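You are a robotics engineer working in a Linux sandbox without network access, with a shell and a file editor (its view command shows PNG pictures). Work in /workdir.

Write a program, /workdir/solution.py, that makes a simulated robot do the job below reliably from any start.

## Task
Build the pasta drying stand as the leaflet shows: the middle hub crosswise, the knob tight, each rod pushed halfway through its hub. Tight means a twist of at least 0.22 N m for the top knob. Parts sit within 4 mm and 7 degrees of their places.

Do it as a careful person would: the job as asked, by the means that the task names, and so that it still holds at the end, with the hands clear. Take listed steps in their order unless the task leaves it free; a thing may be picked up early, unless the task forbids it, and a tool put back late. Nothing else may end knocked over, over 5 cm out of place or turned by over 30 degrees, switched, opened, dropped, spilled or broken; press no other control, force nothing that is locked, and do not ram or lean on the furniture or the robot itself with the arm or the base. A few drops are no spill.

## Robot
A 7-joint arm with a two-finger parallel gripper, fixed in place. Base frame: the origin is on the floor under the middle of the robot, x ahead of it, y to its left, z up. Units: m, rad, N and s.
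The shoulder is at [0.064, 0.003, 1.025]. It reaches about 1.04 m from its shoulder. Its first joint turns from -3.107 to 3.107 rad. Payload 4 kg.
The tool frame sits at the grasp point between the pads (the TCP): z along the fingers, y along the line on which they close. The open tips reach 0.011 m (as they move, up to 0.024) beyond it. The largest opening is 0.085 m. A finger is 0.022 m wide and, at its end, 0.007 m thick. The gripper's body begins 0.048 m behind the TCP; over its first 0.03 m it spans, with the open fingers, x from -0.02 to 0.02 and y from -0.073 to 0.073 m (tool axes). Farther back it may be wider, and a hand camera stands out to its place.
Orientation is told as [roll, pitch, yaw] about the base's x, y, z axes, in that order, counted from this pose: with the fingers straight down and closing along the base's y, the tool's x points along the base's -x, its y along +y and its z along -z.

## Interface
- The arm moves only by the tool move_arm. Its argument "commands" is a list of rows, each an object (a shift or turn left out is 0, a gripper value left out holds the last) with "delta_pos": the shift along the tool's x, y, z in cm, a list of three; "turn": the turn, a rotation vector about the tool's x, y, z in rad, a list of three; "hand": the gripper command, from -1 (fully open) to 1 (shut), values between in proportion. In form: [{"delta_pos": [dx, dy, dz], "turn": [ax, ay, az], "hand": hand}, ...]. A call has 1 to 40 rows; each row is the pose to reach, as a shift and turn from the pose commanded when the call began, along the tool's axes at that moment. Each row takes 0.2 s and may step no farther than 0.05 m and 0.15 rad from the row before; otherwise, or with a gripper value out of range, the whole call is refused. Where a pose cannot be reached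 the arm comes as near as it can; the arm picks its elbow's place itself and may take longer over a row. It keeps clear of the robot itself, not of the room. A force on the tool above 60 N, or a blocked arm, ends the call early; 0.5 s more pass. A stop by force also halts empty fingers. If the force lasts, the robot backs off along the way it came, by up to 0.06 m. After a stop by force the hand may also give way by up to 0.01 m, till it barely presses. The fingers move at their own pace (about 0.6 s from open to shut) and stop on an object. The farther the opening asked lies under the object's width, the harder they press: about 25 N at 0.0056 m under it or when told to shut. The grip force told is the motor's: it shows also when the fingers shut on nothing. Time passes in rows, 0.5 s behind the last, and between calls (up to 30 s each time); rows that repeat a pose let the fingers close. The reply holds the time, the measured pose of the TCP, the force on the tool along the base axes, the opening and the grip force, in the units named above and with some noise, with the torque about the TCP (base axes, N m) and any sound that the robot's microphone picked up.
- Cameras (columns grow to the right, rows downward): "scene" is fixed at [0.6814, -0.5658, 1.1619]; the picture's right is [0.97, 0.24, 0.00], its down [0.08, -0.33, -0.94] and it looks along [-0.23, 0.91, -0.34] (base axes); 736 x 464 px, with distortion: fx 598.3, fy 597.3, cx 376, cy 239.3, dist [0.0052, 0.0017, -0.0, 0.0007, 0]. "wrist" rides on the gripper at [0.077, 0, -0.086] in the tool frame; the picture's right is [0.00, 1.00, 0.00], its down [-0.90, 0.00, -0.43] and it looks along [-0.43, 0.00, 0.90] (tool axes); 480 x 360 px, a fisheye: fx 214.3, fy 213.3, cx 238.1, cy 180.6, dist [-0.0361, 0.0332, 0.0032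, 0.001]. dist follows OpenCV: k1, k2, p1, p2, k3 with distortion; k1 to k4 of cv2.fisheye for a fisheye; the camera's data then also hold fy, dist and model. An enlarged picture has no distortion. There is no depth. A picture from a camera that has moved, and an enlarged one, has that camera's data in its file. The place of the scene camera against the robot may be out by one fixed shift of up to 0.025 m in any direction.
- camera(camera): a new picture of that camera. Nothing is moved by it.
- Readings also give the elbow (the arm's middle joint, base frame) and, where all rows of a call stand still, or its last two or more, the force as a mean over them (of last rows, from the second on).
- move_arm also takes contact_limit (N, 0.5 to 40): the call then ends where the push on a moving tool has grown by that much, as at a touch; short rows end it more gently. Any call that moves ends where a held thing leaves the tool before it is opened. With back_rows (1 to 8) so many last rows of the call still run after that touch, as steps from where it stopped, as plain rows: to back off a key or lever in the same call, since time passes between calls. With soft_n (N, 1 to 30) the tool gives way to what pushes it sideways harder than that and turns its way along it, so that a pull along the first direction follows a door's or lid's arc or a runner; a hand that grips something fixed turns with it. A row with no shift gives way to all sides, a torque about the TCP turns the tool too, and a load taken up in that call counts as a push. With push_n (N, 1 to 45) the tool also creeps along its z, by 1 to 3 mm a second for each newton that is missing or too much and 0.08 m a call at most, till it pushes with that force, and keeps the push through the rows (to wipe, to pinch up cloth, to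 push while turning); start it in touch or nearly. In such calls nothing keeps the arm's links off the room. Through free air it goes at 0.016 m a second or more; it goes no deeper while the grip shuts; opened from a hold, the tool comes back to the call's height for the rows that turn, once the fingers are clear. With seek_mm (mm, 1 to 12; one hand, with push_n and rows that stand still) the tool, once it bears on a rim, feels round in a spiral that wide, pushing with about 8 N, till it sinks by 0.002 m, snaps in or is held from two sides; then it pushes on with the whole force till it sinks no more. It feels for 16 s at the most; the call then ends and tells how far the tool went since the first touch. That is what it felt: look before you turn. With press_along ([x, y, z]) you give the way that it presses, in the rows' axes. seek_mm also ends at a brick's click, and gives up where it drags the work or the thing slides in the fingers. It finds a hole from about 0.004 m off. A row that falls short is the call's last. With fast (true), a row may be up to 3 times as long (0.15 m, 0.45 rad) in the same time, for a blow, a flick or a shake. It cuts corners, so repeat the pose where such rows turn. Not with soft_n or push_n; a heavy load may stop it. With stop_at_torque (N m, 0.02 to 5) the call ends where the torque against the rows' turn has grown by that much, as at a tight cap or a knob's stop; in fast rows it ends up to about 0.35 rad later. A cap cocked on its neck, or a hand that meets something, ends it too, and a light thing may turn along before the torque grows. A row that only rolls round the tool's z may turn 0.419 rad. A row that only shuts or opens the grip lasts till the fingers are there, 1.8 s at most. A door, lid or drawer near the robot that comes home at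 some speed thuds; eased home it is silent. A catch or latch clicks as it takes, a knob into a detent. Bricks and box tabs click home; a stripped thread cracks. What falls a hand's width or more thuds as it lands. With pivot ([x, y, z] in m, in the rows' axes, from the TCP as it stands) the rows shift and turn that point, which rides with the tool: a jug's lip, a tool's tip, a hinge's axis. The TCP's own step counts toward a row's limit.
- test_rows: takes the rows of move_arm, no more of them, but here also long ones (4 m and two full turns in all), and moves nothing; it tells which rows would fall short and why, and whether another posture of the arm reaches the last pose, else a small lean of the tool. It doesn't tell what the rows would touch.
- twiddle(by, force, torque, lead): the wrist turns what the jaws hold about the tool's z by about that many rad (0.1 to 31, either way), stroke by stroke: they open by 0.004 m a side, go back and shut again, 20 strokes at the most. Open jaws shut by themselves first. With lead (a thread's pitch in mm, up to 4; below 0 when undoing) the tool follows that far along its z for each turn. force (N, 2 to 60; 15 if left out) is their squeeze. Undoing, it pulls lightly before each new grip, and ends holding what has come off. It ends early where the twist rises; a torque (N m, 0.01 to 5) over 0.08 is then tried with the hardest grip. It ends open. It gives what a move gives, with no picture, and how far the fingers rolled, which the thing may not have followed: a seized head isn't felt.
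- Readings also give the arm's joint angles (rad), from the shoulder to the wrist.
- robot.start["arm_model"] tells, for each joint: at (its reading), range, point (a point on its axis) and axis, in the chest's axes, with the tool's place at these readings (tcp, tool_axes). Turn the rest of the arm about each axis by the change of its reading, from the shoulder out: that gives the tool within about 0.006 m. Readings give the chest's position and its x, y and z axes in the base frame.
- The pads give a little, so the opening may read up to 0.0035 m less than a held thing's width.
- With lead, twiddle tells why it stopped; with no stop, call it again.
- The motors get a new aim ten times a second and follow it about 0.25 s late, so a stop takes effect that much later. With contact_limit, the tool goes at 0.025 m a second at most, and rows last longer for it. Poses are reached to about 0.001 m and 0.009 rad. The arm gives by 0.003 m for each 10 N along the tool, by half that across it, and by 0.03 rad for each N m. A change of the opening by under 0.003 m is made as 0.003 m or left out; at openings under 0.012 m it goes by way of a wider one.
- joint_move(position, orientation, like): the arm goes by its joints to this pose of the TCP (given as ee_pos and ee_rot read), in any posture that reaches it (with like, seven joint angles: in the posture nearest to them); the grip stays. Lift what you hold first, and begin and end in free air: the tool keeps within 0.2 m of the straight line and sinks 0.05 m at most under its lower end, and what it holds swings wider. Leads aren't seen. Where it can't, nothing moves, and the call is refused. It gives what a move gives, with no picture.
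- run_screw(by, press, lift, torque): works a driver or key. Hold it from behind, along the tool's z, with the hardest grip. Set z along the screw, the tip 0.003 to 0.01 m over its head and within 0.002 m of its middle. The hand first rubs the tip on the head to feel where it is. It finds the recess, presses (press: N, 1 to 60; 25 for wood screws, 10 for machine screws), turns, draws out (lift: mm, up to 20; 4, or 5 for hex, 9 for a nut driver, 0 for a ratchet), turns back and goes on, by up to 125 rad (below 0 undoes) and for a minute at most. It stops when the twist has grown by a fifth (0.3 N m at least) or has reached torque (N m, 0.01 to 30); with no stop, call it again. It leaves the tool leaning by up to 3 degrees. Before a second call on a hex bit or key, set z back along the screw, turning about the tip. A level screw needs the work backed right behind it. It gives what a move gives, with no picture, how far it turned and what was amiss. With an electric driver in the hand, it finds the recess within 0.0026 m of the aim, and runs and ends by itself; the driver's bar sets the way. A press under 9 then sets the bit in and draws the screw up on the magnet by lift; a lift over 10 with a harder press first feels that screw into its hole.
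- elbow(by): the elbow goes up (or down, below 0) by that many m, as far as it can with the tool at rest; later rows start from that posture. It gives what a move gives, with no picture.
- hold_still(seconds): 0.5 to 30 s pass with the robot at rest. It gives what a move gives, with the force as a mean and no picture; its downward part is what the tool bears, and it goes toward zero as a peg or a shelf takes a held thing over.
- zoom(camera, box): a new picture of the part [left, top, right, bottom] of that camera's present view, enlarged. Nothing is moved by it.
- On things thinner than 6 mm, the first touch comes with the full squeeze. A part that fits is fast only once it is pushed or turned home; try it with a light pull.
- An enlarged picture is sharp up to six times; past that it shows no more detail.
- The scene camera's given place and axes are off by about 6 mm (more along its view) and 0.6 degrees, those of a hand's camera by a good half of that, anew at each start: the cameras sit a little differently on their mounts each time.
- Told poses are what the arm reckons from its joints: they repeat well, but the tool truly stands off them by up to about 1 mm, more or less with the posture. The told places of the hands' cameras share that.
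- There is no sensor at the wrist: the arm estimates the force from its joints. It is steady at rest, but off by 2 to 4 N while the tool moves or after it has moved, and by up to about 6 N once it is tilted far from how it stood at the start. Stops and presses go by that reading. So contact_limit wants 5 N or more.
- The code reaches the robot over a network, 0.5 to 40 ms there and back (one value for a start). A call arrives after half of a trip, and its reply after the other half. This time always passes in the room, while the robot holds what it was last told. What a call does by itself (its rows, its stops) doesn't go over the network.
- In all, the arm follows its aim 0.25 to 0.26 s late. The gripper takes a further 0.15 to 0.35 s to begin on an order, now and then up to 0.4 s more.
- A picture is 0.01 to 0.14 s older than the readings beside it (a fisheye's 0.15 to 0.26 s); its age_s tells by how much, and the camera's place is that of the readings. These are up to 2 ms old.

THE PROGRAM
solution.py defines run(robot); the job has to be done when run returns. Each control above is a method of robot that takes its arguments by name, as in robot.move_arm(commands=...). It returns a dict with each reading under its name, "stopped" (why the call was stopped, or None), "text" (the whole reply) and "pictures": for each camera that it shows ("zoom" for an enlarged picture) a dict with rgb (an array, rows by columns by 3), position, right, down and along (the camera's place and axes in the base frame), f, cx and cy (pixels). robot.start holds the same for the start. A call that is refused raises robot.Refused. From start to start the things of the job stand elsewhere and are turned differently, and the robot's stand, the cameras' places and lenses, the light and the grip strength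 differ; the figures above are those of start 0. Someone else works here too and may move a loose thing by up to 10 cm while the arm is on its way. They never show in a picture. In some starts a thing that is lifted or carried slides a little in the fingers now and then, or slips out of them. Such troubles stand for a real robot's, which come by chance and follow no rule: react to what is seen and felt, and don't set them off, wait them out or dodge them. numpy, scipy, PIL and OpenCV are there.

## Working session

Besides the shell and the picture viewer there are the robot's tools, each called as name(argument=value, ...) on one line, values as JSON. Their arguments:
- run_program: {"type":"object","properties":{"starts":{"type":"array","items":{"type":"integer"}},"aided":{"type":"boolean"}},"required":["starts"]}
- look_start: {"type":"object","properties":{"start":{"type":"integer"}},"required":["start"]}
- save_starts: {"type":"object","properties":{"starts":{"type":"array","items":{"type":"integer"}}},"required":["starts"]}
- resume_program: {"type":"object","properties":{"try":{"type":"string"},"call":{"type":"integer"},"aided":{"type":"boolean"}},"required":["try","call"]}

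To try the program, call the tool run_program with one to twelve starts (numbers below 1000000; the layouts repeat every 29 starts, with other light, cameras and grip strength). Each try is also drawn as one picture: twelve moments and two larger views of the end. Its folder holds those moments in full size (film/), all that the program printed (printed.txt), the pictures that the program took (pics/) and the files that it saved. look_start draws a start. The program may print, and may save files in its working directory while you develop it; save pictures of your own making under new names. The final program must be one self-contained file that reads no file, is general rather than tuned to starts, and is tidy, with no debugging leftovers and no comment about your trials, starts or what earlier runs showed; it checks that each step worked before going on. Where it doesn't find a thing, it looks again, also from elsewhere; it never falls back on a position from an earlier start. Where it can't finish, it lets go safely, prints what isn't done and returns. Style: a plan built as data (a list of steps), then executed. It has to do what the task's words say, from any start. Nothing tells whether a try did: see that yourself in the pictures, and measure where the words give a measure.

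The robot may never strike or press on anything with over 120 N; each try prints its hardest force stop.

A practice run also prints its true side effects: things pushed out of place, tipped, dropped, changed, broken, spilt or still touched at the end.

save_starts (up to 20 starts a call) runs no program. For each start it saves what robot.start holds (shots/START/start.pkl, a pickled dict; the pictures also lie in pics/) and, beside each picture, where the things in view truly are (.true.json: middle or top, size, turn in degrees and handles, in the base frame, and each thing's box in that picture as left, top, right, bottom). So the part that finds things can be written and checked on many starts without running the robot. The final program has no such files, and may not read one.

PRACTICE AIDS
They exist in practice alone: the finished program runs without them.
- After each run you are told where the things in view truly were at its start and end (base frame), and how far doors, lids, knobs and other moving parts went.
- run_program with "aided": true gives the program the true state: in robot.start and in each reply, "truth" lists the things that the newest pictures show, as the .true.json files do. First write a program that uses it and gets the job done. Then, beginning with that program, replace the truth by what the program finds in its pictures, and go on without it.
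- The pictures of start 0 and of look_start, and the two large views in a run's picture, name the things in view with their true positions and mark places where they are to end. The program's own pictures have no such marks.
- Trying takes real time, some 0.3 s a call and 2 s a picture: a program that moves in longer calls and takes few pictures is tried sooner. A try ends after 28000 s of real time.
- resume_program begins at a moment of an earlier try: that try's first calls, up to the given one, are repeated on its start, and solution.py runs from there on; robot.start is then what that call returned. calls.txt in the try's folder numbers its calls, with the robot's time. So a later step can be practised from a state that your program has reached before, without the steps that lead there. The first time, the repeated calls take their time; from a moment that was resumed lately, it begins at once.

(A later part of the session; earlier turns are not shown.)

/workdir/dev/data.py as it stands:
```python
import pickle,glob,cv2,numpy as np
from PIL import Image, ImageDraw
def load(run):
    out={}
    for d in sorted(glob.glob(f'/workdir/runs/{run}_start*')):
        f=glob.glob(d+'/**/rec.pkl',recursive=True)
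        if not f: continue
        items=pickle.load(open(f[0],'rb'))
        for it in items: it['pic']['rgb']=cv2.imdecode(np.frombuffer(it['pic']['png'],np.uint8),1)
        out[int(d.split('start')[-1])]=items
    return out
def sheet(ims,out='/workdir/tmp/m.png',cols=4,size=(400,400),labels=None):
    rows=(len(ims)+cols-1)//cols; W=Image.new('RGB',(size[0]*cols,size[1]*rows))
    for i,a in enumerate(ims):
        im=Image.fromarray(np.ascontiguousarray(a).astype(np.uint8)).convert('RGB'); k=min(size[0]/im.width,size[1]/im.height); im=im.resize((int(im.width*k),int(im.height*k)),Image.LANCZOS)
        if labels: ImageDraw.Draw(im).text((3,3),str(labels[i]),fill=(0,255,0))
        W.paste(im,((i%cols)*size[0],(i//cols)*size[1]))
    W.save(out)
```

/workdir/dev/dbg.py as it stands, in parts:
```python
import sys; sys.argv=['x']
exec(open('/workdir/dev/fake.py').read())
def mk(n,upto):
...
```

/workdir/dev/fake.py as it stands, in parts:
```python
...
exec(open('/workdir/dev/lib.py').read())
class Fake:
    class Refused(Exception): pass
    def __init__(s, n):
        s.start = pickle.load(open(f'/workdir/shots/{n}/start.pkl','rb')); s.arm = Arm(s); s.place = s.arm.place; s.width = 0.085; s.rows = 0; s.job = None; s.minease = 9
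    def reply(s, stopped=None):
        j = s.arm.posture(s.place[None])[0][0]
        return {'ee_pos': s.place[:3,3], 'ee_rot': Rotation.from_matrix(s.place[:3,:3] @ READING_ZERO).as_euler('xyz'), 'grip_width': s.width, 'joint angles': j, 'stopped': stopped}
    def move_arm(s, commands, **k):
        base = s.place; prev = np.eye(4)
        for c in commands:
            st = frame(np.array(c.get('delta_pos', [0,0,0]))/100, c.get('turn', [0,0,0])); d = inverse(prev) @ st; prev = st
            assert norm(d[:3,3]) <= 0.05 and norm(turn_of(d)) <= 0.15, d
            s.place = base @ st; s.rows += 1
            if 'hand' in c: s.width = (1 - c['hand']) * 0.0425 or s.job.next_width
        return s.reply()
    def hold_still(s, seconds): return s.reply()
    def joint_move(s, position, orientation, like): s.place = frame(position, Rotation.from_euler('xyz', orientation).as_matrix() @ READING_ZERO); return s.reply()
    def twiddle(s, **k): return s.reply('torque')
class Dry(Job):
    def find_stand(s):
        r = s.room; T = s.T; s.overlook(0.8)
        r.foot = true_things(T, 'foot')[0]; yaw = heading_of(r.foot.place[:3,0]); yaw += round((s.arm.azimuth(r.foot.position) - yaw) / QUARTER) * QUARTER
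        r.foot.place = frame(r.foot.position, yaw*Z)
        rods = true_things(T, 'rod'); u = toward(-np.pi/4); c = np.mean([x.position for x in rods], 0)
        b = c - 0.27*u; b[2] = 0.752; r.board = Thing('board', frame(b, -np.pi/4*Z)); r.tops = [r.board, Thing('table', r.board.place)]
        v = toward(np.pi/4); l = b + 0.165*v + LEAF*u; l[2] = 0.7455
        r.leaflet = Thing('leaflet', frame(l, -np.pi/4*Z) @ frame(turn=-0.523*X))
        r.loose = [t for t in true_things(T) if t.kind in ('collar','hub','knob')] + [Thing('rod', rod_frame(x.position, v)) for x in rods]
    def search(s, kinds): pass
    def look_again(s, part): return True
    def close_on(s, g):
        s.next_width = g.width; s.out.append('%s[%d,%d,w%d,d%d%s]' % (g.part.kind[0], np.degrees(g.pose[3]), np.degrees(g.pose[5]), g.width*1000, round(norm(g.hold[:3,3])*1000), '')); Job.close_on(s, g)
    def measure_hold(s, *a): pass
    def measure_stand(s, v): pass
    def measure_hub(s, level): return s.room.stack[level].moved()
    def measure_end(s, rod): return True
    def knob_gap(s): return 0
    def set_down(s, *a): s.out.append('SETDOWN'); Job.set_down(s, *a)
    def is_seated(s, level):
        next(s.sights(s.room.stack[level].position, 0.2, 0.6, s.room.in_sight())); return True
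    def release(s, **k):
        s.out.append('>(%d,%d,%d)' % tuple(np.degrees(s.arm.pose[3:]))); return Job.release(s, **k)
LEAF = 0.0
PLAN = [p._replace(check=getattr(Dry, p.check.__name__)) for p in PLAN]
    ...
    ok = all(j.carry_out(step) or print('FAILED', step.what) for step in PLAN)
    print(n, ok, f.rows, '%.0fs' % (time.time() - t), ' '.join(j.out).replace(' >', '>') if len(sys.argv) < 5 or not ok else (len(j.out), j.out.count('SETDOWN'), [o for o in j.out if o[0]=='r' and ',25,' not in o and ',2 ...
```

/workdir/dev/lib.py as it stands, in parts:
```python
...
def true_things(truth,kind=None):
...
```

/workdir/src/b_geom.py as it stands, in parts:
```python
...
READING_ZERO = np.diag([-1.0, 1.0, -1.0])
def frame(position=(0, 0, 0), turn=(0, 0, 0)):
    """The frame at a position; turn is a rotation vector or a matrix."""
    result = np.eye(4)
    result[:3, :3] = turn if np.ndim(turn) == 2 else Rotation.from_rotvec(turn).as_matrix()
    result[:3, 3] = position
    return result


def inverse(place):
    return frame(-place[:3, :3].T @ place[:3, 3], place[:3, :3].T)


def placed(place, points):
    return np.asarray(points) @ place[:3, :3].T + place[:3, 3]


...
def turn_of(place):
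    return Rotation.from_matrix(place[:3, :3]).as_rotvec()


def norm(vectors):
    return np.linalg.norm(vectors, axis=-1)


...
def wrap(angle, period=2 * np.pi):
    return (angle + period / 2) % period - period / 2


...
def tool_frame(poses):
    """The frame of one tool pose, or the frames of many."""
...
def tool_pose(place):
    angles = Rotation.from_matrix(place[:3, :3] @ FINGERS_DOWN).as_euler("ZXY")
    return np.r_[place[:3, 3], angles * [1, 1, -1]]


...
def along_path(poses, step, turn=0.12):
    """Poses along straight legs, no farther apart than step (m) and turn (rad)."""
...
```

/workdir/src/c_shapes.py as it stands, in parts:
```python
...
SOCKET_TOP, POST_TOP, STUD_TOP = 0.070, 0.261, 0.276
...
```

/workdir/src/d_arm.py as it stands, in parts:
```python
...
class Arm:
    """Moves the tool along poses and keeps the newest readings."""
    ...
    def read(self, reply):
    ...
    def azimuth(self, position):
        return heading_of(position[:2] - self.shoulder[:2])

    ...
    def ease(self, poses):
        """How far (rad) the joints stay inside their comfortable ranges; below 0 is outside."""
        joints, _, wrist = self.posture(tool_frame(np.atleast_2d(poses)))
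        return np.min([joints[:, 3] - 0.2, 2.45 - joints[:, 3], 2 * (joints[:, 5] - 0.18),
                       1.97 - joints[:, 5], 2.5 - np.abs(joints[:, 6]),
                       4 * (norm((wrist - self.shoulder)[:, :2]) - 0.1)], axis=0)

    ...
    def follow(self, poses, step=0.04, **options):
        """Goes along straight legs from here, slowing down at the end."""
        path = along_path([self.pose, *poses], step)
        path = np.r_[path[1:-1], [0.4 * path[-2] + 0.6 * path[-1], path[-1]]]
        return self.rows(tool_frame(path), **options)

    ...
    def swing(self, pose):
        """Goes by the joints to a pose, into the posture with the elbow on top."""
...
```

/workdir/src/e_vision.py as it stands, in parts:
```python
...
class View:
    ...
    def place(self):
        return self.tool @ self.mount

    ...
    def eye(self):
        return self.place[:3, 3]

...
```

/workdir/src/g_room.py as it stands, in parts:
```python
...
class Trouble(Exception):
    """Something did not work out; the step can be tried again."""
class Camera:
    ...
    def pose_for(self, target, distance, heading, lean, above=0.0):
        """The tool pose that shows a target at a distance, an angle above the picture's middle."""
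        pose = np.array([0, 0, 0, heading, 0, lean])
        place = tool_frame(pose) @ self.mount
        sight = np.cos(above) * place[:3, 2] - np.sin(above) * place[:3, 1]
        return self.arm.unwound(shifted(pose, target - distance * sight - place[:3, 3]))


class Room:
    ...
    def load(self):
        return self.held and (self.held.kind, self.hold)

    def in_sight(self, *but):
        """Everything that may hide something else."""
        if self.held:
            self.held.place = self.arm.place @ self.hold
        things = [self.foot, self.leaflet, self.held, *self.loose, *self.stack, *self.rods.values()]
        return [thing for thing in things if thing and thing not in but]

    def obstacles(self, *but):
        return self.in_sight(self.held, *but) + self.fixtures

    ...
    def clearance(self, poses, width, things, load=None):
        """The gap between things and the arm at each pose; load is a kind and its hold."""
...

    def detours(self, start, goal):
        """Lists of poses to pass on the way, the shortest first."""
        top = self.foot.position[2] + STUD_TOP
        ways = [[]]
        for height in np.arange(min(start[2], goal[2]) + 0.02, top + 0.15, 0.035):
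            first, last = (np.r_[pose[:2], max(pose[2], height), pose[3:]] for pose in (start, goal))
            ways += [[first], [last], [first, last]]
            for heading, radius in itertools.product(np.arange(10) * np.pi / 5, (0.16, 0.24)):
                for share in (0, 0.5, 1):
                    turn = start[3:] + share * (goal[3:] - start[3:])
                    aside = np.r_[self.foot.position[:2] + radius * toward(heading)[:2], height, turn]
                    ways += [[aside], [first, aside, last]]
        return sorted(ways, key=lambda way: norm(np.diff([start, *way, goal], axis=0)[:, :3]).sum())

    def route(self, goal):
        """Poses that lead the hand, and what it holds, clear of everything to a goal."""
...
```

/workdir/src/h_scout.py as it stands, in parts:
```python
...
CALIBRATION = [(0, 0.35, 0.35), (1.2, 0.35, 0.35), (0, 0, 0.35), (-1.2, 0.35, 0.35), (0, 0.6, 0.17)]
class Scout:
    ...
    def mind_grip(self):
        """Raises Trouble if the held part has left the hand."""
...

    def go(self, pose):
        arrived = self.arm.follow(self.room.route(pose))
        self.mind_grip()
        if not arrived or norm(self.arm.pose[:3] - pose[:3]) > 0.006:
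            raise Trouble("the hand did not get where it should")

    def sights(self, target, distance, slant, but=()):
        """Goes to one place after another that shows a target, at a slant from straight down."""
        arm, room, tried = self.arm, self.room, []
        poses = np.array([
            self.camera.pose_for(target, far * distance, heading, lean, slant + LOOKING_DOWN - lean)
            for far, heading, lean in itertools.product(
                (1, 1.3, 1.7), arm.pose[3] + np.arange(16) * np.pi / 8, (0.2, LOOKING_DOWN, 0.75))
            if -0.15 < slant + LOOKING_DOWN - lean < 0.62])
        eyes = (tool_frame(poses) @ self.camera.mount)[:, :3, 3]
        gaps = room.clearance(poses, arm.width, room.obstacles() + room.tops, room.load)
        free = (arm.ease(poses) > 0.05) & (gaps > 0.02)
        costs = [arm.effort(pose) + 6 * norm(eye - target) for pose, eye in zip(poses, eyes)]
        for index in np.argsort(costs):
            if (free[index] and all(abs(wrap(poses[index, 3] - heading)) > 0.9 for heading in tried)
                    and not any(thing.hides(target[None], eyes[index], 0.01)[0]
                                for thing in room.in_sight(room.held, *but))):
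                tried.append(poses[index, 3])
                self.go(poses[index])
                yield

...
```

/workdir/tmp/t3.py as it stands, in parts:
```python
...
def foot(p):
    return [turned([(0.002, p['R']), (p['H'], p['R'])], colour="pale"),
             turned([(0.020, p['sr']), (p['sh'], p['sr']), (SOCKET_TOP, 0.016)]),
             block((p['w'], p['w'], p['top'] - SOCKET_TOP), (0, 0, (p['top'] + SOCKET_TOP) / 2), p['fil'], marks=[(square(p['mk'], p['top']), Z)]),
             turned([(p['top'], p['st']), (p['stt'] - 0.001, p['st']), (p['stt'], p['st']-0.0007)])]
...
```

```bash
cd /workdir; cut -c1-200 runs/016_start63/q.txt; cat exp/kin.py | sed -n 1,60p
```

```text
1 move_arm 4 [0.408, 0.1229, 1.1498] [-0.45, 0.253, -1.049, 1.363, 0.218, 1.646, 2.574] [-1.1, -0.7, -1.4] 0.0851 []
2 joint_move 0 [0.2632, 0.2974, 1.1496] [0.92, -0.202, -0.037, 1.796, -0.012, 1.112, 0.019] [1.4, 0.0, 0.3] 0.0851 []
6 move_arm 4 [0.3119, 0.3537, 1.0625] [0.908, 0.065, -0.042, 1.801, 0.0, 0.923, -0.002] [-0.1, -0.1, 1.3] 0.0851 []
9 move_arm 12 [0.4077, 0.3514, 1.0614] [0.496, 0.433, -0.124, 1.319, -0.302, 1.393, 1.6] [0.5, -0.8, -1.5] 0.0851 []
12 move_arm 14 [0.3266, 0.3734, 1.089] [0.991, 0.351, 0.07, 1.288, -0.026, 1.504, 0.024] [-0.1, -1.2, -0.5] 0.0851 []
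15 move_arm 14 [0.2794, 0.4426, 1.0622] [1.492, 0.426, 0.26, 1.332, 0.251, 1.377, -1.552] [-0.2, 0.8, -0.9] 0.0851 []
18 move_arm 14 [0.3211, 0.3662, 1.052] [1.185, -0.023, 0.234, 2.046, 0.007, 0.522, -0.007] [-1.4, 0.6, -1.0] 0.0851 []
21 move_arm 3 [0.3546, 0.3466, 1.0528] [1.108, 0.065, 0.298, 1.873, -0.106, 0.77, 0.197] [-0.6, 0.0, -0.4] 0.0851 []
43 move_arm 8 [0.164, 0.5446, 1.0524] [1.705, 0.534, 0.154, 1.215, 0.368, 1.342, -1.492] [-2.2, 0.2, -0.3] 0.0851 []
56 move_arm 15 [0.3784, 0.0504, 1.054] [1.19, -0.408, 0.675, 2.161, 0.496, 0.932, -0.564] [-1.6, 0.9, 0.1] 0.0851 []
61 move_arm 1 [0.3783, 0.0507, 1.0539] [1.189, -0.407, 0.67, 2.161, 0.497, 0.932, -0.569] [-1.7, 0.8, -0.2] 0.0439 []
62 move_arm 15 [0.3288, 0.2113, 0.8326] [2.616, -0.812, 1.897, 2.314, 0.939, 0.545, 0.365] [0.1, -1.0, -0.4] 0.0439 []
65 move_arm 2 [0.3291, 0.2125, 0.8318] [2.621, -0.812, 1.902, 2.313, 0.941, 0.539, 0.361] [-0.7, -0.1, 0.2] 0.0439 []
66 move_arm 11 [0.3257, 0.2298, 0.7803] [2.843, -0.834, 2.192, 2.332, 1.171, 0.342, 0.159] [0.4, -1.0, 1.6] 0.0439 []
67 move_arm 1 [0.3258, 0.2297, 0.7804] [2.843, -0.833, 2.192, 2.332, 1.171, 0.342, 0.159] [0.5, -1.1, 1.7] 0.026 []
68 move_arm 4 [0.325, 0.2293, 0.8256] [2.707, -0.806, 1.948, 2.306, 0.974, 0.515, 0.281] [0.8, -1.0, -1.4] 0.026 []
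69 move_arm 9 [0.3601, 0.3739, 1.065] [2.925, -0.576, 1.651, 1.628, 0.503, 1.138, 0.222] [0.4, -0.3, -0.7] 0.026 []
72 move_arm 3 [0.3633, 0.4106, 1.0607] [3.061, -0.707, 1.597, 1.557, 0.686, 1.211, 0.063] [-0.2, -0.9, -0.2] 0.026 ['out of reach, approached as far as the arm can: row 3 (row 3: joint 1 at its end (1
73 move_arm 2 [0.3622, 0.3722, 1.0639] [2.918, -0.688, 1.513, 1.635, 0.654, 1.206, 0.096] [-0.8, 2.2, -1.2] 0.026 []
76 move_arm 3 [0.3634, 0.4121, 1.0612] [3.06, -0.695, 1.616, 1.557, 0.66, 1.192, 0.093] [0.5, -0.2, -0.7] 0.026 ['out of reach, approached as far as the arm can: row 3 (row 3: joint 1 at its end (1 is
77 move_arm 8 [0.3657, 0.4133, 1.0574] [3.054, -0.714, 1.597, 1.571, 0.695, 1.183, 0.061] [-1.2, -1.2, 0.1] 0.026 ['out of reach, approached as far as the arm can: row 3 (row 3: joint 1 at its end (1 
78 move_arm 2 [0.3651, 0.415, 1.0496] [3.06, -0.747, 1.573, 1.588, 0.742, 1.187, 0.023] [-0.7, 0.0, 0.6] 0.026 ['out of reach, approached as far as the arm can: row 2 (row 2: joint 1 at its end (1 is 
79 move_arm 2 [0.3664, 0.4168, 1.047] [3.058, -0.74, 1.59, 1.595, 0.733, 1.161, 0.033] [-0.4, -0.5, 0.1] 0.026 []
80 move_arm 2 [0.3663, 0.4168, 1.0471] [3.058, -0.74, 1.59, 1.595, 0.733, 1.161, 0.033] [-0.2, -0.5, 0.1] 0.026 ['out of reach, approached as far as the arm can: row 1 (row 1: joint 1 at its end (1 is
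81 move_arm 2 [0.3649, 0.4172, 1.0458] [3.06, -0.724, 1.607, 1.6, 0.716, 1.145, 0.044] [0.2, -1.4, 0.6] 0.026 []
82 move_arm 8 [0.364, 0.4174, 1.0334] [3.061, -0.738, 1.621, 1.628, 0.73, 1.115, 0.035] [-2.3, 0.3, 1.6] 0.026 []
83 move_arm 10 [0.3643, 0.418, 1.0214] [3.06, -0.731, 1.653, 1.662, 0.726, 1.061, 0.033] [-4.6, 0.4, 2.4] 0.026 ['out of reach, approached as far as the arm can: row 4 (row 4: joint 1 at its end (1 is
84 move_arm 1 [0.3642, 0.4179, 1.0212] [3.058, -0.733, 1.651, 1.662, 0.726, 1.061, 0.033] [0.9, -0.5, 0.5] 0.04 []
85 move_arm 4 [0.3646, 0.3965, 1.0726] [2.972, -0.674, 1.552, 1.595, 0.653, 1.178, 0.084] [-0.6, -0.9, -2.1] 0.04 []
86 move_arm 7 [0.3552, 0.2742, 0.8865] [2.646, -0.82, 1.714, 2.21, 0.963, 0.621, 0.026] [1.3, 0.6, 1.0] 0.04 []
89 move_arm 1 [0.3554, 0.2743, 0.8869] [2.648, -0.819, 1.712, 2.208, 0.962, 0.623, 0.026] [1.0, 0.5, 0.9] 0.058 []
90 move_arm 15 [0.2649, 0.366, 0.8659] [3.058, -0.925, 1.67, 2.285, 1.433, 0.74, -0.747] [0.4, 0.0, -0.9] 0.058 ['out of reach, approached as far as the arm can: row 4 (row 4: joint 1 at its end (1 is
91 move_arm 10 [0.2639, 0.3663, 0.8657] [3.06, -0.974, 1.625, 2.286, 1.454, 0.805, -0.768] [-0.6, -0.8, 0.7] 0.058 ['out of reach, approached as far as the arm can: row 1 (row 1: joint 1 at its end (1
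92 move_arm 9 [0.27, 0.2934, 1.1497] [2.562, -0.583, 0.831, 1.82, 0.742, 1.414, -0.805] [1.4, 1.0, 0.3] 0.058 []
93 joint_move 0 [0.2699, 0.2921, 1.1498] [0.92, -0.204, -0.016, 1.796, -0.009, 1.114, 0.009] [0.1, -1.9, 0.8] 0.058 []
94 move_arm 1 [0.2699, 0.2921, 1.1498] [0.92, -0.204, -0.016, 1.796, -0.009, 1.114, 0.009] [0.1, -1.8, 0.8] 0.0849 []
class Kin:
    def __init__(s,start):
        m=start['arm_model']; s.q0=np.array(m['at']); s.lim=np.array(m['range']); s.pt=np.array(m['point'])+start['chest position']; s.ax=np.array(m['axis']); s.ax/=np.linalg.norm(s.ax,axis=1)[:,None]
        s.p0=np.array(m['tcp'])+start['chest position']; s.R0=np.array(m['tool_axes']).T
    def fk(s,q):
        R=np.eye(3); t=np.zeros(3); pts=[];axs=[]
        for i in range(7):
            pts.append(R@s.pt[i]+t); axs.append(R@s.ax[i])
            Ri=rv(s.ax[i]*(q[i]-s.q0[i])); t=t+R@(s.pt[i]-Ri@s.pt[i]); R=R@Ri
        return R@s.p0+t,R@s.R0,np.array(pts),np.array(axs)
    def ik(s,p,R,q,qn=None,it=60):
        q=np.array(q,float)
        for k in range(it):
            pp,RR,pts,axs=s.fk(q); e=np.r_[p-pp,lg(R@RR.T)]
            J=np.vstack([np.cross(axs,pp-pts).T,axs.T]); Ji=J.T@np.linalg.inv(J@J.T+1e-4*np.eye(6))
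            dq=Ji@e
            if qn is not None and k<it-10: dq+=0.3*(np.eye(7)-Ji@J)@(np.array([0,0,1,0,1,0,0])*(qn-q))
            q+=dq*min(1,0.4/max(1e-9,np.abs(dq).max()))
        return q,np.linalg.norm(e)
def jmove(a,K,p,R):
    az=np.arctan2(p[1],p[0]-0.06); yaw=np.arctan2(-R[1,0],-R[0,0]); q7=(yaw-az+2*np.pi)%(2*np.pi)-np.pi
    q7=(yaw-az+np.pi+np.pi)%(2*np.pi)-np.pi
    q,e=K.ik(np.array(p),R,[az,.3,0,1.5,0,1.2,q7],np.zeros(7))
    r=a.r.joint_move(position=list(map(float,p)),orientation=Rot.from_matrix(R@R0).as_euler('xyz').tolist(),like=q.tolist()); a.read(r); a.cp,a.cR=np.array(p,float),R
    print('jm',q,a.q,r['stopped'],r['t'])
```

```bash
cd /workdir; cat > dev/kin.py <<'EOF'
class Kin:
    def __init__(s,start):
        m=start['arm_model']; s.q0=np.array(m['at']); s.lim=np.array(m['range']); s.pt=np.array(m['point'])+start['chest position']; s.ax=np.array(m['axis']); s.ax/=np.linalg.norm(s.ax,axis=1)[:,None]
        s.p0=np.array(m['tcp'])+start['chest position']; s.R0=np.array(m['tool_axes']).T
    def fk(s,q):
        R=np.eye(3); t=np.zeros(3); pts=[];axs=[]
        Rs=Rotation.from_rotvec(s.ax*(q-s.q0)[:,None]).as_matrix()
        for i in range(7):
            pts.append(R@s.pt[i]+t); axs.append(R@s.ax[i])
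            Ri=Rs[i]; t=t+R@(s.pt[i]-Ri@s.pt[i]); R=R@Ri
        return frame(R@s.p0+t,R@s.R0),np.array(pts),np.array(axs)
    def ik(s,place,q,it=3,W=np.ones(7)):
        q=np.array(q,float)
        for k in range(it):
            F,pts,axs=s.fk(q); e=np.r_[place[:3,3]-F[:3,3],turn_of(place@inverse(F))]
            J=np.vstack([np.cross(axs,F[:3,3]-pts).T,axs.T])*W; dq=W*(J.T@np.linalg.solve(J@J.T+1e-5*np.eye(6),e))
            q+=dq*min(1,0.4/max(1e-9,np.abs(dq).max()))
        return q
EOF
cat > tmp/t.py <<'EOF'
exec(open('/workdir/dev/lib.py').read()); exec(open('/workdir/dev/kin.py').read())
import pickle,re,ast
st=pickle.load(open('shots/5/start.pkl','rb')); K=Kin(st); print(K.lim)
Q=[]
for l in open('runs/016_start63/q.txt'):
    g=re.findall(r'\[[^\]]*\]',l); Q.append((int(l.split()[0]),np.array(ast.literal_eval(g[1]))))
for (n0,a),(n1,b) in zip(Q[1:15],Q[2:16]):
    pa,pb=tool_pose(K.fk(a)[0]),tool_pose(K.fk(b)[0]); pb[3]=pa[3]+wrap(pb[3]-pa[3]); q=a
    for p in along_path([pa,pb],0.02,0.06): q=K.ik(tool_frame(p),q)
    print(n1,b,q)
EOF
python3 tmp/t.py
```

```text
[[-3.05  3.05]
 [-2.2   2.2 ]
 [-3.05  3.05]
 [ 0.03  2.53]
 [-3.05  3.05]
 [-2.04  2.04]
 [-3.05  3.05]]
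6 [ 0.91  0.07 -0.04  1.8   0.    0.92 -0.  ] [ 0.92  0.06 -0.03  1.8  -0.    0.92 -0.  ]
9 [ 0.5   0.43 -0.12  1.32 -0.3   1.39  1.6 ] [ 0.51  0.43 -0.1   1.32 -0.31  1.4   1.61]
12 [ 0.99  0.35  0.07  1.29 -0.03  1.5   0.02] [ 1.01  0.35  0.1   1.29 -0.03  1.5   0.03]
15 [ 1.49  0.43  0.26  1.33  0.25  1.38 -1.55] [ 1.51  0.43  0.28  1.33  0.24  1.38 -1.54]
18 [ 1.19 -0.02  0.23  2.05  0.01  0.52 -0.01] [ 1.21 -0.02  0.26  2.05  0.01  0.52 -0.01]
21 [ 1.11  0.07  0.3   1.87 -0.11  0.77  0.2 ] [ 1.12  0.06  0.31  1.87 -0.11  0.77  0.2 ]
43 [ 1.71  0.53  0.15  1.22  0.37  1.34 -1.49] [ 1.76  0.54  0.24  1.22  0.32  1.33 -1.46]
56 [ 1.19 -0.41  0.68  2.16  0.5   0.93 -0.56] [ 1.35 -0.47  0.74  2.16  0.6   0.99 -0.69]
61 [ 1.19 -0.41  0.67  2.16  0.5   0.93 -0.57] [ 1.19 -0.41  0.67  2.16  0.5   0.93 -0.57]
62 [ 2.62 -0.81  1.9   2.31  0.94  0.55  0.36] [ 2.62 -0.81  1.91  2.31  0.93  0.54  0.38]
65 [ 2.62 -0.81  1.9   2.31  0.94  0.54  0.36] [ 2.62 -0.81  1.9   2.31  0.94  0.54  0.36]
66 [ 2.84 -0.83  2.19  2.33  1.17  0.34  0.16] [ 2.85 -0.83  2.2   2.33  1.16  0.34  0.17]
67 [ 2.84 -0.83  2.19  2.33  1.17  0.34  0.16] [ 2.84 -0.83  2.19  2.33  1.17  0.34  0.16]
68 [ 2.71 -0.81  1.95  2.31  0.97  0.52  0.28] [ 2.71 -0.8   1.95  2.31  0.97  0.51  0.29]
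```

```bash
cd /workdir; cat > solution.py <<'EOF'
def run(robot):
    s = robot.start
    def show(r): print(r['t'], r['ee_pos'], r['joint angles'], r['elbow'], r['stopped'], [l for l in r['text'].split('\n') if not ':' in l[:22]])
    show(s)
    show(robot.elbow(by=0.3))
    show(robot.elbow(by=0.3))
    show(robot.elbow(by=-0.1))
    show(robot.joint_move(position=s['ee_pos'], orientation=s['ee_rot'], like=[0.15,-0.3,0,2.16,0,0.7,0]))
    show(robot.joint_move(position=s['ee_pos'], orientation=s['ee_rot'], like=[0.15,-0.3,0,2.16,0,0.7,0]))
EOF
```

```text
(no output)
```

resume_program(try="016_start63", call=56)

```text
start 63: the program ran to its end; ended at 68 s after 5 calls; force stops 0; side effects: none; picture: runs/017_start63/film.png
truly, at the start (base frame, m): marble foot middle [0.364, 0.424, 0.89], turned 178.0 degrees; collar middle [0.034, 0.559, 0.77], turned 164.0 degrees; hub middle [0.097, 0.5, 0.766], turned -40.0 degrees; collar middle [0.325, 0.235, 0.77], turned -171.0 degrees; hub middle [0.161, 0.564, 0.766], turned -46.0 degrees; collar middle [0.237, 0.52, 0.77], turned -130.0 degrees; hub middle [0.219, 0.702, 0.766], turned 167.0 degrees; drying rod middle [0.499, 0.248, 0.771], turned -45.0 degrees; drying rod middle [0.525, 0.222, 0.771], turned -45.0 degrees; drying rod middle [0.552, 0.195, 0.771], turned -45.0 degrees; drying rod middle [0.578, 0.169, 0.771], turned -45.0 degrees; drying rod middle [0.604, 0.143, 0.771], turned -45.0 degrees; drying rod middle [0.63, 0.117, 0.771], turned -45.0 degrees; top knob middle [0.215, 0.343, 0.769], turned 93.0 degrees; pasta board middle [0.373, 0.373, 0.756], turned -45.0 degrees
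truly, at the end (base frame, m): marble foot middle [0.364, 0.424, 0.89], turned 178.0 degrees; collar middle [0.034, 0.559, 0.77], turned 164.0 degrees; hub middle [0.097, 0.5, 0.766], turned -40.0 degrees; collar middle [0.325, 0.235, 0.77], turned -171.0 degrees; hub middle [0.161, 0.564, 0.766], turned -46.0 degrees; collar middle [0.237, 0.52, 0.77], turned -130.0 degrees; hub middle [0.219, 0.702, 0.766], turned 167.0 degrees; drying rod middle [0.499, 0.248, 0.771], turned -45.0 degrees; drying rod middle [0.525, 0.222, 0.771], turned -45.0 degrees; drying rod middle [0.552, 0.195, 0.771], turned -45.0 degrees; drying rod middle [0.578, 0.169, 0.771], turned -45.0 degrees; drying rod middle [0.604, 0.143, 0.771], turned -45.0 degrees; drying rod middle [0.63, 0.117, 0.771], turned -45.0 degrees; top knob middle [0.215, 0.343, 0.769], turned 93.0 degrees; pasta board middle [0.373, 0.373, 0.756], turned -45.0 degrees
57.0 [0.3784, 0.0506, 1.0542] [1.19, -0.408, 0.675, 2.161, 0.496, 0.932, -0.564] [0.0059, -0.1539, 1.4129] None ["joints allow a turn about the tool's z of: [3.316, -4.538]"]
58.8 [0.3786, 0.051, 1.0543] [0.712, -0.3, 0.394, 2.154, 0.241, 0.843, -0.267] [-0.0291, -0.084, 1.4271] None ['out of reach, approached as far as the arm can: row 1']
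59.6 [0.3784, 0.0511, 1.0544] [0.714, -0.302, 0.394, 2.154, 0.241, 0.843, -0.269] [-0.0288, -0.085, 1.427] None ['out of reach, approached as far as the arm can: row 1']
62.6 [0.3782, 0.0511, 1.054] [1.899, -0.768, 0.794, 2.164, 0.915, 1.382, -1.14] [0.16, -0.2709, 1.33] None []
67.7 [0.3784, 0.0508, 1.0543] [0.18, -0.258, 0.024, 2.142, 0.002, 0.824, 0.01] [-0.0451, -0.024, 1.4321] None []
68.4 [0.3783, 0.0509, 1.0545] [0.18, -0.258, 0.024, 2.142, 0.002, 0.824, 0.009] [-0.045, -0.025, 1.432] None []
```

```bash
cd /workdir; python3 - <<'EOF'
s=open('dev/fake.py').read()
a=s.index('class Fake:'); b=s.index('class Dry(Job):')
s=s[:a]+'''exec(open('/workdir/dev/kin.py').read())
class Fake:
    class Refused(Exception): pass
    def __init__(s, n):
        s.start = pickle.load(open(f'/workdir/shots/{n}/start.pkl','rb')); s.arm = Arm(s); s.place = s.arm.place; s.width = 0.085; s.rows = 0; s.job = None
        s.K = Kin(s.start); s.q = s.K.ik(s.place, s.arm.joints); s.q3 = 0; s.short = 0; s.swings = []; s.lim = 9
    def reply(s, stopped=None):
        return {'ee_pos': s.place[:3,3], 'ee_rot': Rotation.from_matrix(s.place[:3,:3] @ READING_ZERO).as_euler('xyz'), 'grip_width': s.width, 'joint angles': s.q.copy(), 'stopped': stopped}
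    def move_arm(s, commands, **k):
        base = s.place; prev = np.eye(4)
        for c in commands:
            st = frame(np.array(c.get('delta_pos', [0,0,0]))/100, c.get('turn', [0,0,0])); d = inverse(prev) @ st
            assert norm(d[:3,3]) <= 0.05 and norm(turn_of(d)) <= 0.15, d
            q = s.K.ik(base @ prev @ frame(d[:3,3]/2, turn_of(d)/2), s.q, 2); q = s.K.ik(base @ st, q, 2); prev = st
            m = np.minimum(q - s.K.lim[:,0], s.K.lim[:,1] - q)
            if s.swings: s.lim = min(s.lim, m.min()); s.q3 = max(s.q3, abs(q[2]))
            if m.min() < -0.03: s.short += 1; print('  short', q, tool_pose(base@st)); break
            s.q = q; s.place = base @ st; s.rows += 1
            if 'hand' in c: s.width = (1 - c['hand']) * 0.0425 or s.job.next_width
        return s.reply()
    def hold_still(s, seconds): return s.reply()
    def joint_move(s, position, orientation, like):
        s.place = frame(position, Rotation.from_euler('xyz', orientation).as_matrix() @ READING_ZERO); q = s.K.ik(s.place, like, 6)
        s.swings.append(round(1000 * max(norm(s.K.fk(x)[0][:3,3] - position) for x in np.linspace(s.q, q, 7)[1:]))); s.q = q
        return s.reply()
    def twiddle(s, **k): return s.reply('torque')
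'''+s[b:]
s=s.replace("""        r.loose = [t for t in true_things(T)""","""        tops, r.tops = r.tops, []
        for turn, lean, above in CALIBRATION:
            pose = s.camera.pose_for(r.foot.position + POST_TOP * Z, 0.17, s.arm.azimuth(r.foot.position) + turn, lean, above)
            if s.arm.ease(pose)[0] > 0: s.go(pose)
        r.tops = tops; s.n = 0; s.scan = lambda: None
        lengthwise = [placed(r.board.place, [x, 0, 0]) for x in (-0.25, 0, 0.25)]
        for spot in sorted(lengthwise, key=lambda spot: norm(spot - s.arm.pose[:3])): next(s.sights(spot, 0.42, 0, r.in_sight()))
        r.loose = [t for t in true_things(T)""")
s=s.replace("    print(n, ok, f.rows, '%.0fs' % (time.time() - t), ","    print(n, ok, f.rows, '%.0fs' % (time.time() - t), 'q3 %.2f lim %.2f short %d' % (f.q3, f.lim, f.short), f.swings[1:], '' if QUIET else ").replace("LEAF = 0.0","LEAF = 0.0; QUIET = 1")
open('dev/fake.py','w').write(s)
EOF
export OMP_NUM_THREADS=1; (timeout 550 python3 dev/fake.py 0 1 2 3 4 5 6 27 > tmp/f1.txt 2>&1 &) ; timeout 550 python3 dev/fake.py 7 8 9 10 11 12 13 14 > tmp/f2.txt 2>&1; sleep 5; cut -c1-200 tmp/f1.txt tmp/f2.txt | head -70
```

```text
  short [ 2.99  0.24  3.12  2.14 -0.44  1.    1.12] [0.35 0.1  1.05 0.8  0.   0.46]
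push the first rod of the top hub halfway through: the hand did not get where it should
  short [ 2.99  0.24  3.12  2.14 -0.44  1.    1.12] [0.35 0.1  1.05 0.8  0.   0.46]
push the first rod of the top hub halfway through: the hand did not get where it should
  short [ 2.99  0.24  3.12  2.14 -0.44  1.    1.12] [0.35 0.1  1.05 0.8  0.   0.46]
push the first rod of the top hub halfway through: the hand did not get where it should
  short [ 2.99  0.24  3.12  2.14 -0.44  1.    1.12] [0.35 0.1  1.05 0.8  0.   0.46]
push the first rod of the top hub halfway through: the hand did not get where it should
  short [ 2.99  0.24  3.12  2.14 -0.44  1.    1.12] [0.35 0.1  1.05 0.8  0.   0.46]
push the first rod of the top hub halfway through: the hand did not get where it should
  short [ 2.99  0.24  3.12  2.14 -0.44  1.    1.12] [0.35 0.1  1.05 0.8  0.   0.46]
push the first rod of the top hub halfway through: the hand did not get where it should
  short [ 2.99  0.24  3.12  2.14 -0.44  1.    1.12] [0.35 0.1  1.05 0.8  0.   0.46]
push the first rod of the top hub halfway through: the hand did not get where it should
  short [ 2.99  0.24  3.12  2.14 -0.44  1.    1.12] [0.35 0.1  1.05 0.8  0.   0.46]
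push the first rod of the top hub halfway through: the hand did not get where it should
FAILED push the first rod of the top hub halfway through
0 False 1304 19s q3 3.12 lim -0.06 short 8 [8] 
  short [ 3.22 -0.32  2.26  2.16 -0.22  0.23  0.73] [0.3  0.42 0.96 1.4  0.   0.62]
put the top hub on the post: the hand did not get where it should
  short [ 3.22 -0.32  2.26  2.16 -0.22  0.23  0.73] [0.3  0.42 0.96 1.4  0.   0.62]
put the top hub on the post: the hand did not get where it should
  short [ 3.22 -0.32  2.26  2.16 -0.22  0.23  0.73] [0.3  0.42 0.96 1.4  0.   0.62]
put the top hub on the post: the hand did not get where it should
  short [ 3.22 -0.32  2.26  2.16 -0.22  0.23  0.73] [0.3  0.42 0.96 1.4  0.   0.62]
put the top hub on the post: the hand did not get where it should
  short [ 3.22 -0.32  2.26  2.16 -0.22  0.23  0.73] [0.3  0.42 0.96 1.4  0.   0.62]
put the top hub on the post: the hand did not get where it should
  short [ 3.22 -0.32  2.26  2.16 -0.22  0.23  0.73] [0.3  0.42 0.96 1.4  0.   0.62]
put the top hub on the post: the hand did not get where it should
  short [ 3.22 -0.32  2.26  2.16 -0.22  0.23  0.73] [0.3  0.42 0.96 1.4  0.   0.62]
put the top hub on the post: the hand did not get where it should
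  short [ 3.22 -0.32  2.26  2.16 -0.22  0.23  0.73] [0.3  0.42 0.96 1.4  0.   0.62]
put the top hub on the post: the hand did not get where it should
FAILED put the top hub on the post
1 False 507 6s q3 2.26 lim -0.17 short 8 [] 
2 True 1524 17s q3 1.88 lim 0.08 short 0 [15, 6] 
3 True 1544 17s q3 2.49 lim 0.15 short 0 [0, 43] 
4 True 1493 13s q3 0.98 lim 0.15 short 0 [10, 0] 
5 True 1508 16s q3 1.90 lim 0.13 short 0 [7, 33] 
6 True 1511 17s q3 0.96 lim 0.09 short 0 [0, 0] 
27 True 1597 19s q3 2.44 lim 0.08 short 0 [76, 19] 
7 True 1519 14s q3 1.42 lim 0.11 short 0 [1, 5] 
  short [ 1.96  1.5   2.42  1.57 -1.11  2.07 -0.57] [ 0.24  0.4   1.   -0.49 -0.    0.44]
push the second rod of the middle hub halfway through: the hand did not get where it should
  short [ 1.96  1.5   2.42  1.57 -1.11  2.07 -0.57] [ 0.24  0.4   1.   -0.49  0.    0.44]
push the second rod of the middle hub halfway through: the hand did not get where it should
  short [ 1.96  1.5   2.42  1.57 -1.11  2.07 -0.57] [ 0.24  0.4   1.   -0.49  0.    0.44]
push the second rod of the middle hub halfway through: the hand did not get where it should
  short [ 1.96  1.5   2.42  1.57 -1.11  2.08 -0.57] [ 0.24  0.4   1.   -0.49  0.    0.44]
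push the second rod of the middle hub halfway through: the hand did not get where it should
  short [ 1.96  1.5   2.42  1.57 -1.11  2.08 -0.57] [ 0.24  0.4   1.   -0.49  0.    0.44]
push the second rod of the middle hub halfway through: the hand did not get where it should
  short [ 1.96  1.5   2.42  1.57 -1.11  2.08 -0.57] [ 0.24  0.4   1.   -0.49 -0.    0.44]
push the second rod of the middle hub halfway through: the hand did not get where it should
  short [ 1.96  1.5   2.43  1.57 -1.11  2.08 -0.57] [ 0.24  0.4   1.   -0.49  0.    0.44]
push the second rod of the middle hub halfway through: the hand did not get where it should
  short [ 1.96  1.5   2.43  1.57 -1.11  2.08 -0.57] [ 0.24  0.4   1.   -0.49  0.    0.44]
push the second rod of the middle hub halfway through: the hand did not get where it should
FAILED push the second rod of the middle hub halfway through
8 False 1272 26s q3 2.62 lim -0.03 short 8 [6] 
  short [-1.89  0.34 -3.1   2.22  0.35  0.9  -0.76] [0.21 0.24 1.05 0.61 0.   0.47]
push the second rod of the top hub halfway through: the hand did not get where it should
  short [-1.89  0.34 -3.1   2.22  0.35  0.9  -0.76] [0.21 0.24 1.05 0.61 0.   0.47]
push the second rod of the top hub halfway through: the hand did not get where it should
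  short [-1.89  0.34 -3.1   2.22  0.35  0.9  -0.76] [0.21 0.24 1.05 0.61 0.   0.47]
push the second rod of the top hub halfway through: the hand did not get where it should
  short [-1.89  0.34 -3.1   2.22  0.35  0.9  -0.76] [0.21 0.24 1.05 0.61 0.   0.47]
push the second rod of the top hub halfway through: the hand did not get where it should
  short [-1.89  0.34 -3.1   2.22  0.35  0.9  -0.76] [0.21 0.24 1.05 0.61 0.   0.47]
```

```bash
cd /workdir; python3 - <<'EOF'
s=open('src/h_scout.py').read()
a=s.index('    def go(self, pose):'); b=s.index('    def sights(')
s=s[:a]+'''    def go(self, pose):
        """Goes to a pose. The elbow drifts aside as the arm moves; in free air it is set back."""
        arm, room = self.arm, self.room
        for goal in room.route(pose):
            drift = min(abs(arm.joints[2]), 1.5)
            if drift > 0.35 and room.gap() > 0.012 + 0.04 * drift ** 2:
                arm.swing(arm.pose)
            arrived = arm.follow([goal])
            self.mind_grip()
            if not arrived or norm(arm.pose[:3] - goal[:3]) > 0.006:
                raise Trouble("the hand did not get where it should")

'''+s[b:]
open('src/h_scout.py','w').write(s)
s=open('src/g_room.py').read()
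s=s.replace('''    def detours(self, start, goal):''','''    def gap(self):
        """The room that there is now around the arm and what it holds."""
        return self.clearance(self.arm.pose, self.arm.width, self.obstacles() + self.tops, self.load)[0]

    def detours(self, start, goal):''')
open('src/g_room.py','w').write(s)
s=open('dev/fake.py').read()
s=s.replace("""        s.swings.append(round(1000 * max(norm(s.K.fk(x)[0][:3,3] - position) for x in np.linspace(s.q, q, 7)[1:]))); s.q = q""",
"""        d = max(norm(placed(s.K.fk(x)[0], [[0,0,0],[.16,0,0],[-.12,0,0]]) - placed(s.place, [[0,0,0],[.16,0,0],[-.12,0,0]])).max() for x in np.linspace(s.q, q, 7)[1:])
        s.swings.append('%.1f:%d/%d' % (s.q[2], 1000*d, 1000*min(9, s.job.room.gap() if s.job.room.foot else 9))); s.q = q""")
s=s.replace("f.swings[1:]","' '.join(f.swings[1:])")
s=s.replace("LEAF = 0.0;","TRIES = 2; LEAF = 0.0;")
open('dev/fake.py','w').write(s)
EOF
export OMP_NUM_THREADS=1; (timeout 560 python3 dev/fake.py $(seq 0 14) > tmp/f1.txt 2>&1 &) ; timeout 560 python3 dev/fake.py $(seq 15 28) > tmp/f2.txt 2>&1; sleep 25; cut -c1-220 tmp/f1.txt tmp/f2.txt | head -70
```

```text
0 True 1572 22s q3 1.03 lim 0.08 short 0 0.4:2/86 0.4:3/114 -0.4:2/246 -0.4:8/33 0.5:2/27 -0.8:48/45 1.0:27/63 -0.4:0/108 -0.2:0/124 0.5:2/33 0.9:18/46 0.4:1/91 0.4:3/30 -0.4:2/36 -0.4:0/85 0.4:2/118 
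1 True 1554 19s q3 0.57 lim 0.10 short 0 0.4:1/88 -0.4:5/83 0.4:1/92 0.4:1/82 0.4:3/138 0.4:8/39 -0.4:8/37 -0.5:4/83 -0.5:0/86 0.4:2/119 
2 True 1545 20s q3 0.80 lim 0.08 short 0 0.5:3/88 -0.4:2/31 0.4:3/27 -0.5:9/26 0.4:2/33 0.4:3/150 0.6:10/56 0.5:5/80 -0.8:54/37 -0.4:0/69 0.5:6/121 
3 True 1565 19s q3 0.99 lim 0.15 short 0 0.5:4/88 -1.0:49/92 0.5:15/38 0.4:2/24 -0.4:10/26 0.4:3/155 -0.4:11/33 -0.4:0/36 0.4:0/79 -0.5:5/121 
4 True 1511 15s q3 1.31 lim 0.16 short 0 0.4:2/89 -0.4:3/72 -0.4:9/33 0.7:52/83 -0.5:7/61 -0.4:9/26 -0.3:1/226 0.4:1/81 -0.4:8/77 -0.6:9/92 0.6:2/36 0.3:1/179 
5 True 1532 16s q3 1.90 lim 0.13 short 0 0.4:0/56 1.1:46/88 -0.7:16/86 0.5:3/24 0.2:0/151 -0.5:23/33 -0.4:0/124 0.2:0/130 
6 True 1525 19s q3 1.86 lim 0.10 short 0 0.4:2/85 0.5:4/134 -0.6:3/257 0.4:3/92 -1.7:60/145 0.4:4/121 0.4:1/33 -0.4:12/33 -0.4:0/84 0.3:2/116 
7 True 1541 15s q3 1.38 lim 0.19 short 0 0.4:3/88 -0.4:3/27 1.4:66/92 -0.6:20/38 0.4:0/74 -0.3:1/210 0.5:2/30 -0.6:30/35 0.4:0/78 -0.5:16/84 -0.4:4/80 0.9:7/65 -0.4:3/76 0.3:1/146 
8 True 1690 29s q3 1.11 lim 0.10 short 0 0.4:1/88 0.7:6/133 -0.6:5/257 0.6:0/36 -0.7:51/46 0.5:0/79 0.4:0/74 -0.2:0/100 0.4:1/103 0.6:1/49 0.5:0/56 -0.8:49/35 -0.6:30/33 0.4:1/30 -0.4:1/36 0.4:1/30 -0.4:1/29 -0.2:0/94 
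9 True 1557 16s q3 1.68 lim 0.10 short 0 0.4:2/88 -1.7:69/132 0.4:1/166 0.3:1/145 -0.6:2/99 -0.4:1/33 -0.6:6/89 0.4:1/66 -0.7:7/36 -0.4:0/73 0.8:22/120 
10 True 1539 11s q3 1.29 lim 0.19 short 0 -0.4:3/88 0.6:9/88 -0.4:5/84 0.8:87/52 -0.4:5/90 -0.7:13/33 0.4:3/202 -0.8:14/82 0.4:0/36 -0.3:1/141 
11 True 1528 12s q3 0.96 lim 0.14 short 0 0.4:3/32 0.5:14/26 -0.9:29/45 -0.4:4/18 -0.0:0/151 -0.4:0/69 -0.9:22/80 0.4:0/33 -0.4:3/30 0.7:17/120 
12 True 1558 14s q3 0.70 lim 0.10 short 0 0.4:3/88 -0.5:7/26 0.7:20/85 -0.4:3/84 0.2:0/219 -0.6:9/109 0.4:8/37 -0.4:2/146 0.4:0/37 -0.2:0/150 
13 True 1492 11s q3 0.77 lim 0.16 short 0 -0.4:3/89 0.7:9/89 -0.4:4/72 0.4:8/26 -0.4:2/122 -0.1:0/226 -0.8:16/81 0.4:10/33 -0.4:5/47 0.4:11/52 -0.3:1/189 
14 True 1496 12s q3 0.52 lim 0.12 short 0 0.4:2/173 -0.5:3/31 -0.5:13/38 -0.4:7/30 0.1:0/163 -0.4:0/80 -0.4:9/37 -0.5:5/82 0.4:2/68 -0.4:1/36 0.3:1/123 
15 True 1552 17s q3 0.88 lim 0.10 short 0 0.4:3/88 0.4:5/84 -0.9:42/89 0.4:3/27 -0.7:23/58 0.4:2/169 0.4:2/61 -0.6:31/35 -0.4:2/37 -0.5:18/33 -0.4:2/30 0.5:5/125 
16 True 1549 21s q3 1.36 lim 0.19 short 0 0.4:2/87 -0.4:6/78 0.5:7/83 -1.3:81/88 1.0:57/100 -0.4:10/26 -0.6:26/33 0.4:2/178 -0.5:14/37 -0.4:3/82 0.4:0/48 -0.5:1/30 -0.4:0/30 0.4:0/77 -0.2:0/133 
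17 True 1552 18s q3 2.01 lim 0.21 short 0 0.5:6/89 -0.4:2/249 -0.4:8/85 0.9:30/90 -0.5:10/27 -0.5:6/61 1.2:41/90 -0.4:4/29 -0.2:0/223 -0.4:1/85 1.6:70/131 -0.7:15/58 1.2:31/78 -0.9:42/105 -0.3:1/153 
18 True 1544 16s q3 1.20 lim 0.20 short 0 0.4:3/89 -0.4:11/26 0.4:4/31 0.4:2/120 -0.6:9/27 0.9:47/100 -0.4:6/30 -0.0:0/218 1.2:29/82 -0.5:25/35 -1.0:29/80 0.5:0/57 -0.4:12/33 0.5:0/36 0.2:0/151 
19 True 1552 22s q3 2.07 lim 0.08 short 0 0.5:5/87 -0.5:7/93 1.1:38/88 -0.6:4/60 0.4:1/31 0.8:22/45 -0.2:0/165 2.1:98/150 -0.7:44/35 0.5:2/64 -0.4:14/33 0.4:1/30 -0.4:3/125 
20 True 1523 17s q3 1.45 lim 0.22 short 0 0.5:2/173 -0.4:10/26 0.7:30/45 -0.5:7/33 0.4:3/18 -0.0:0/160 0.6:2/31 -0.5:15/39 0.5:0/47 -0.4:9/37 -0.4:2/40 1.0:14/118 -0.4:15/33 0.6:1/64 -0.4:0/30 0.4:0/92 -0.2:0/144 
21 True 1559 18s q3 1.59 lim 0.20 short 0 0.4:3/31 -0.6:22/32 0.9:58/83 -1.6:79/132 0.4:2/197 -1.0:24/90 0.6:1/36 -0.3:1/139 
22 True 1520 17s q3 0.43 lim 0.11 short 0 0.4:0/73 0.4:6/22 0.4:3/31 -0.4:1/24 -0.0:0/144 -0.4:9/39 -0.4:2/36 0.4:1/83 -0.4:2/119 
23 True 1520 18s q3 1.31 lim 0.13 short 0 0.4:3/89 -0.6:22/45 0.6:8/31 -0.7:23/33 1.2:42/89 -0.5:10/27 -0.4:5/79 0.4:4/25 -0.0:0/226 1.2:33/134 -0.7:39/35 1.3:44/130 -0.7:35/33 0.4:2/70 -0.3:2/154 
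24 True 1510 13s q3 0.57 lim 0.15 short 0 0.5:4/88 0.6:8/27 -0.6:20/26 0.4:2/31 -0.4:3/52 -0.0:0/197 -0.4:16/35 -0.5:19/33 -0.4:0/81 0.5:6/139 
25 True 1523 14s q3 0.66 lim 0.08 short 0 0.4:0/79 0.4:1/260 -0.4:2/31 0.6:26/33 -0.4:9/33 0.5:4/135 0.4:10/39 -0.4:15/33 -0.6:2/86 0.5:5/119 
26 True 1485 11s q3 2.11 lim 0.16 short 0 0.5:4/218 -0.5:23/33 0.7:15/90 -1.0:26/70 1.0:13/104 -0.2:0/157 0.4:9/37 0.4:0/64 -0.5:20/35 2.1:95/126 -0.7:40/33 -0.3:2/135 
27 True 1619 17s q3 1.11 lim 0.10 short 0 0.4:1/88 0.4:2/53 -0.7:42/33 -0.5:10/26 -0.1:0/81 0.4:5/70 0.6:6/142 -0.6:1/39 -1.1:19/95 -0.5:10/36 0.8:14/70 -0.4:12/36 -0.5:0/72 0.7:12/75 
28 True 1539 12s q3 0.81 lim 0.10 short 0 0.4:1/72 -0.5:5/82 0.5:3/80 0.6:6/27 -0.4:6/97 -0.5:2/31 -0.4:3/63 0.5:4/131 0.4:1/33 -0.8:15/83 -0.4:0/69 0.6:7/119 
```

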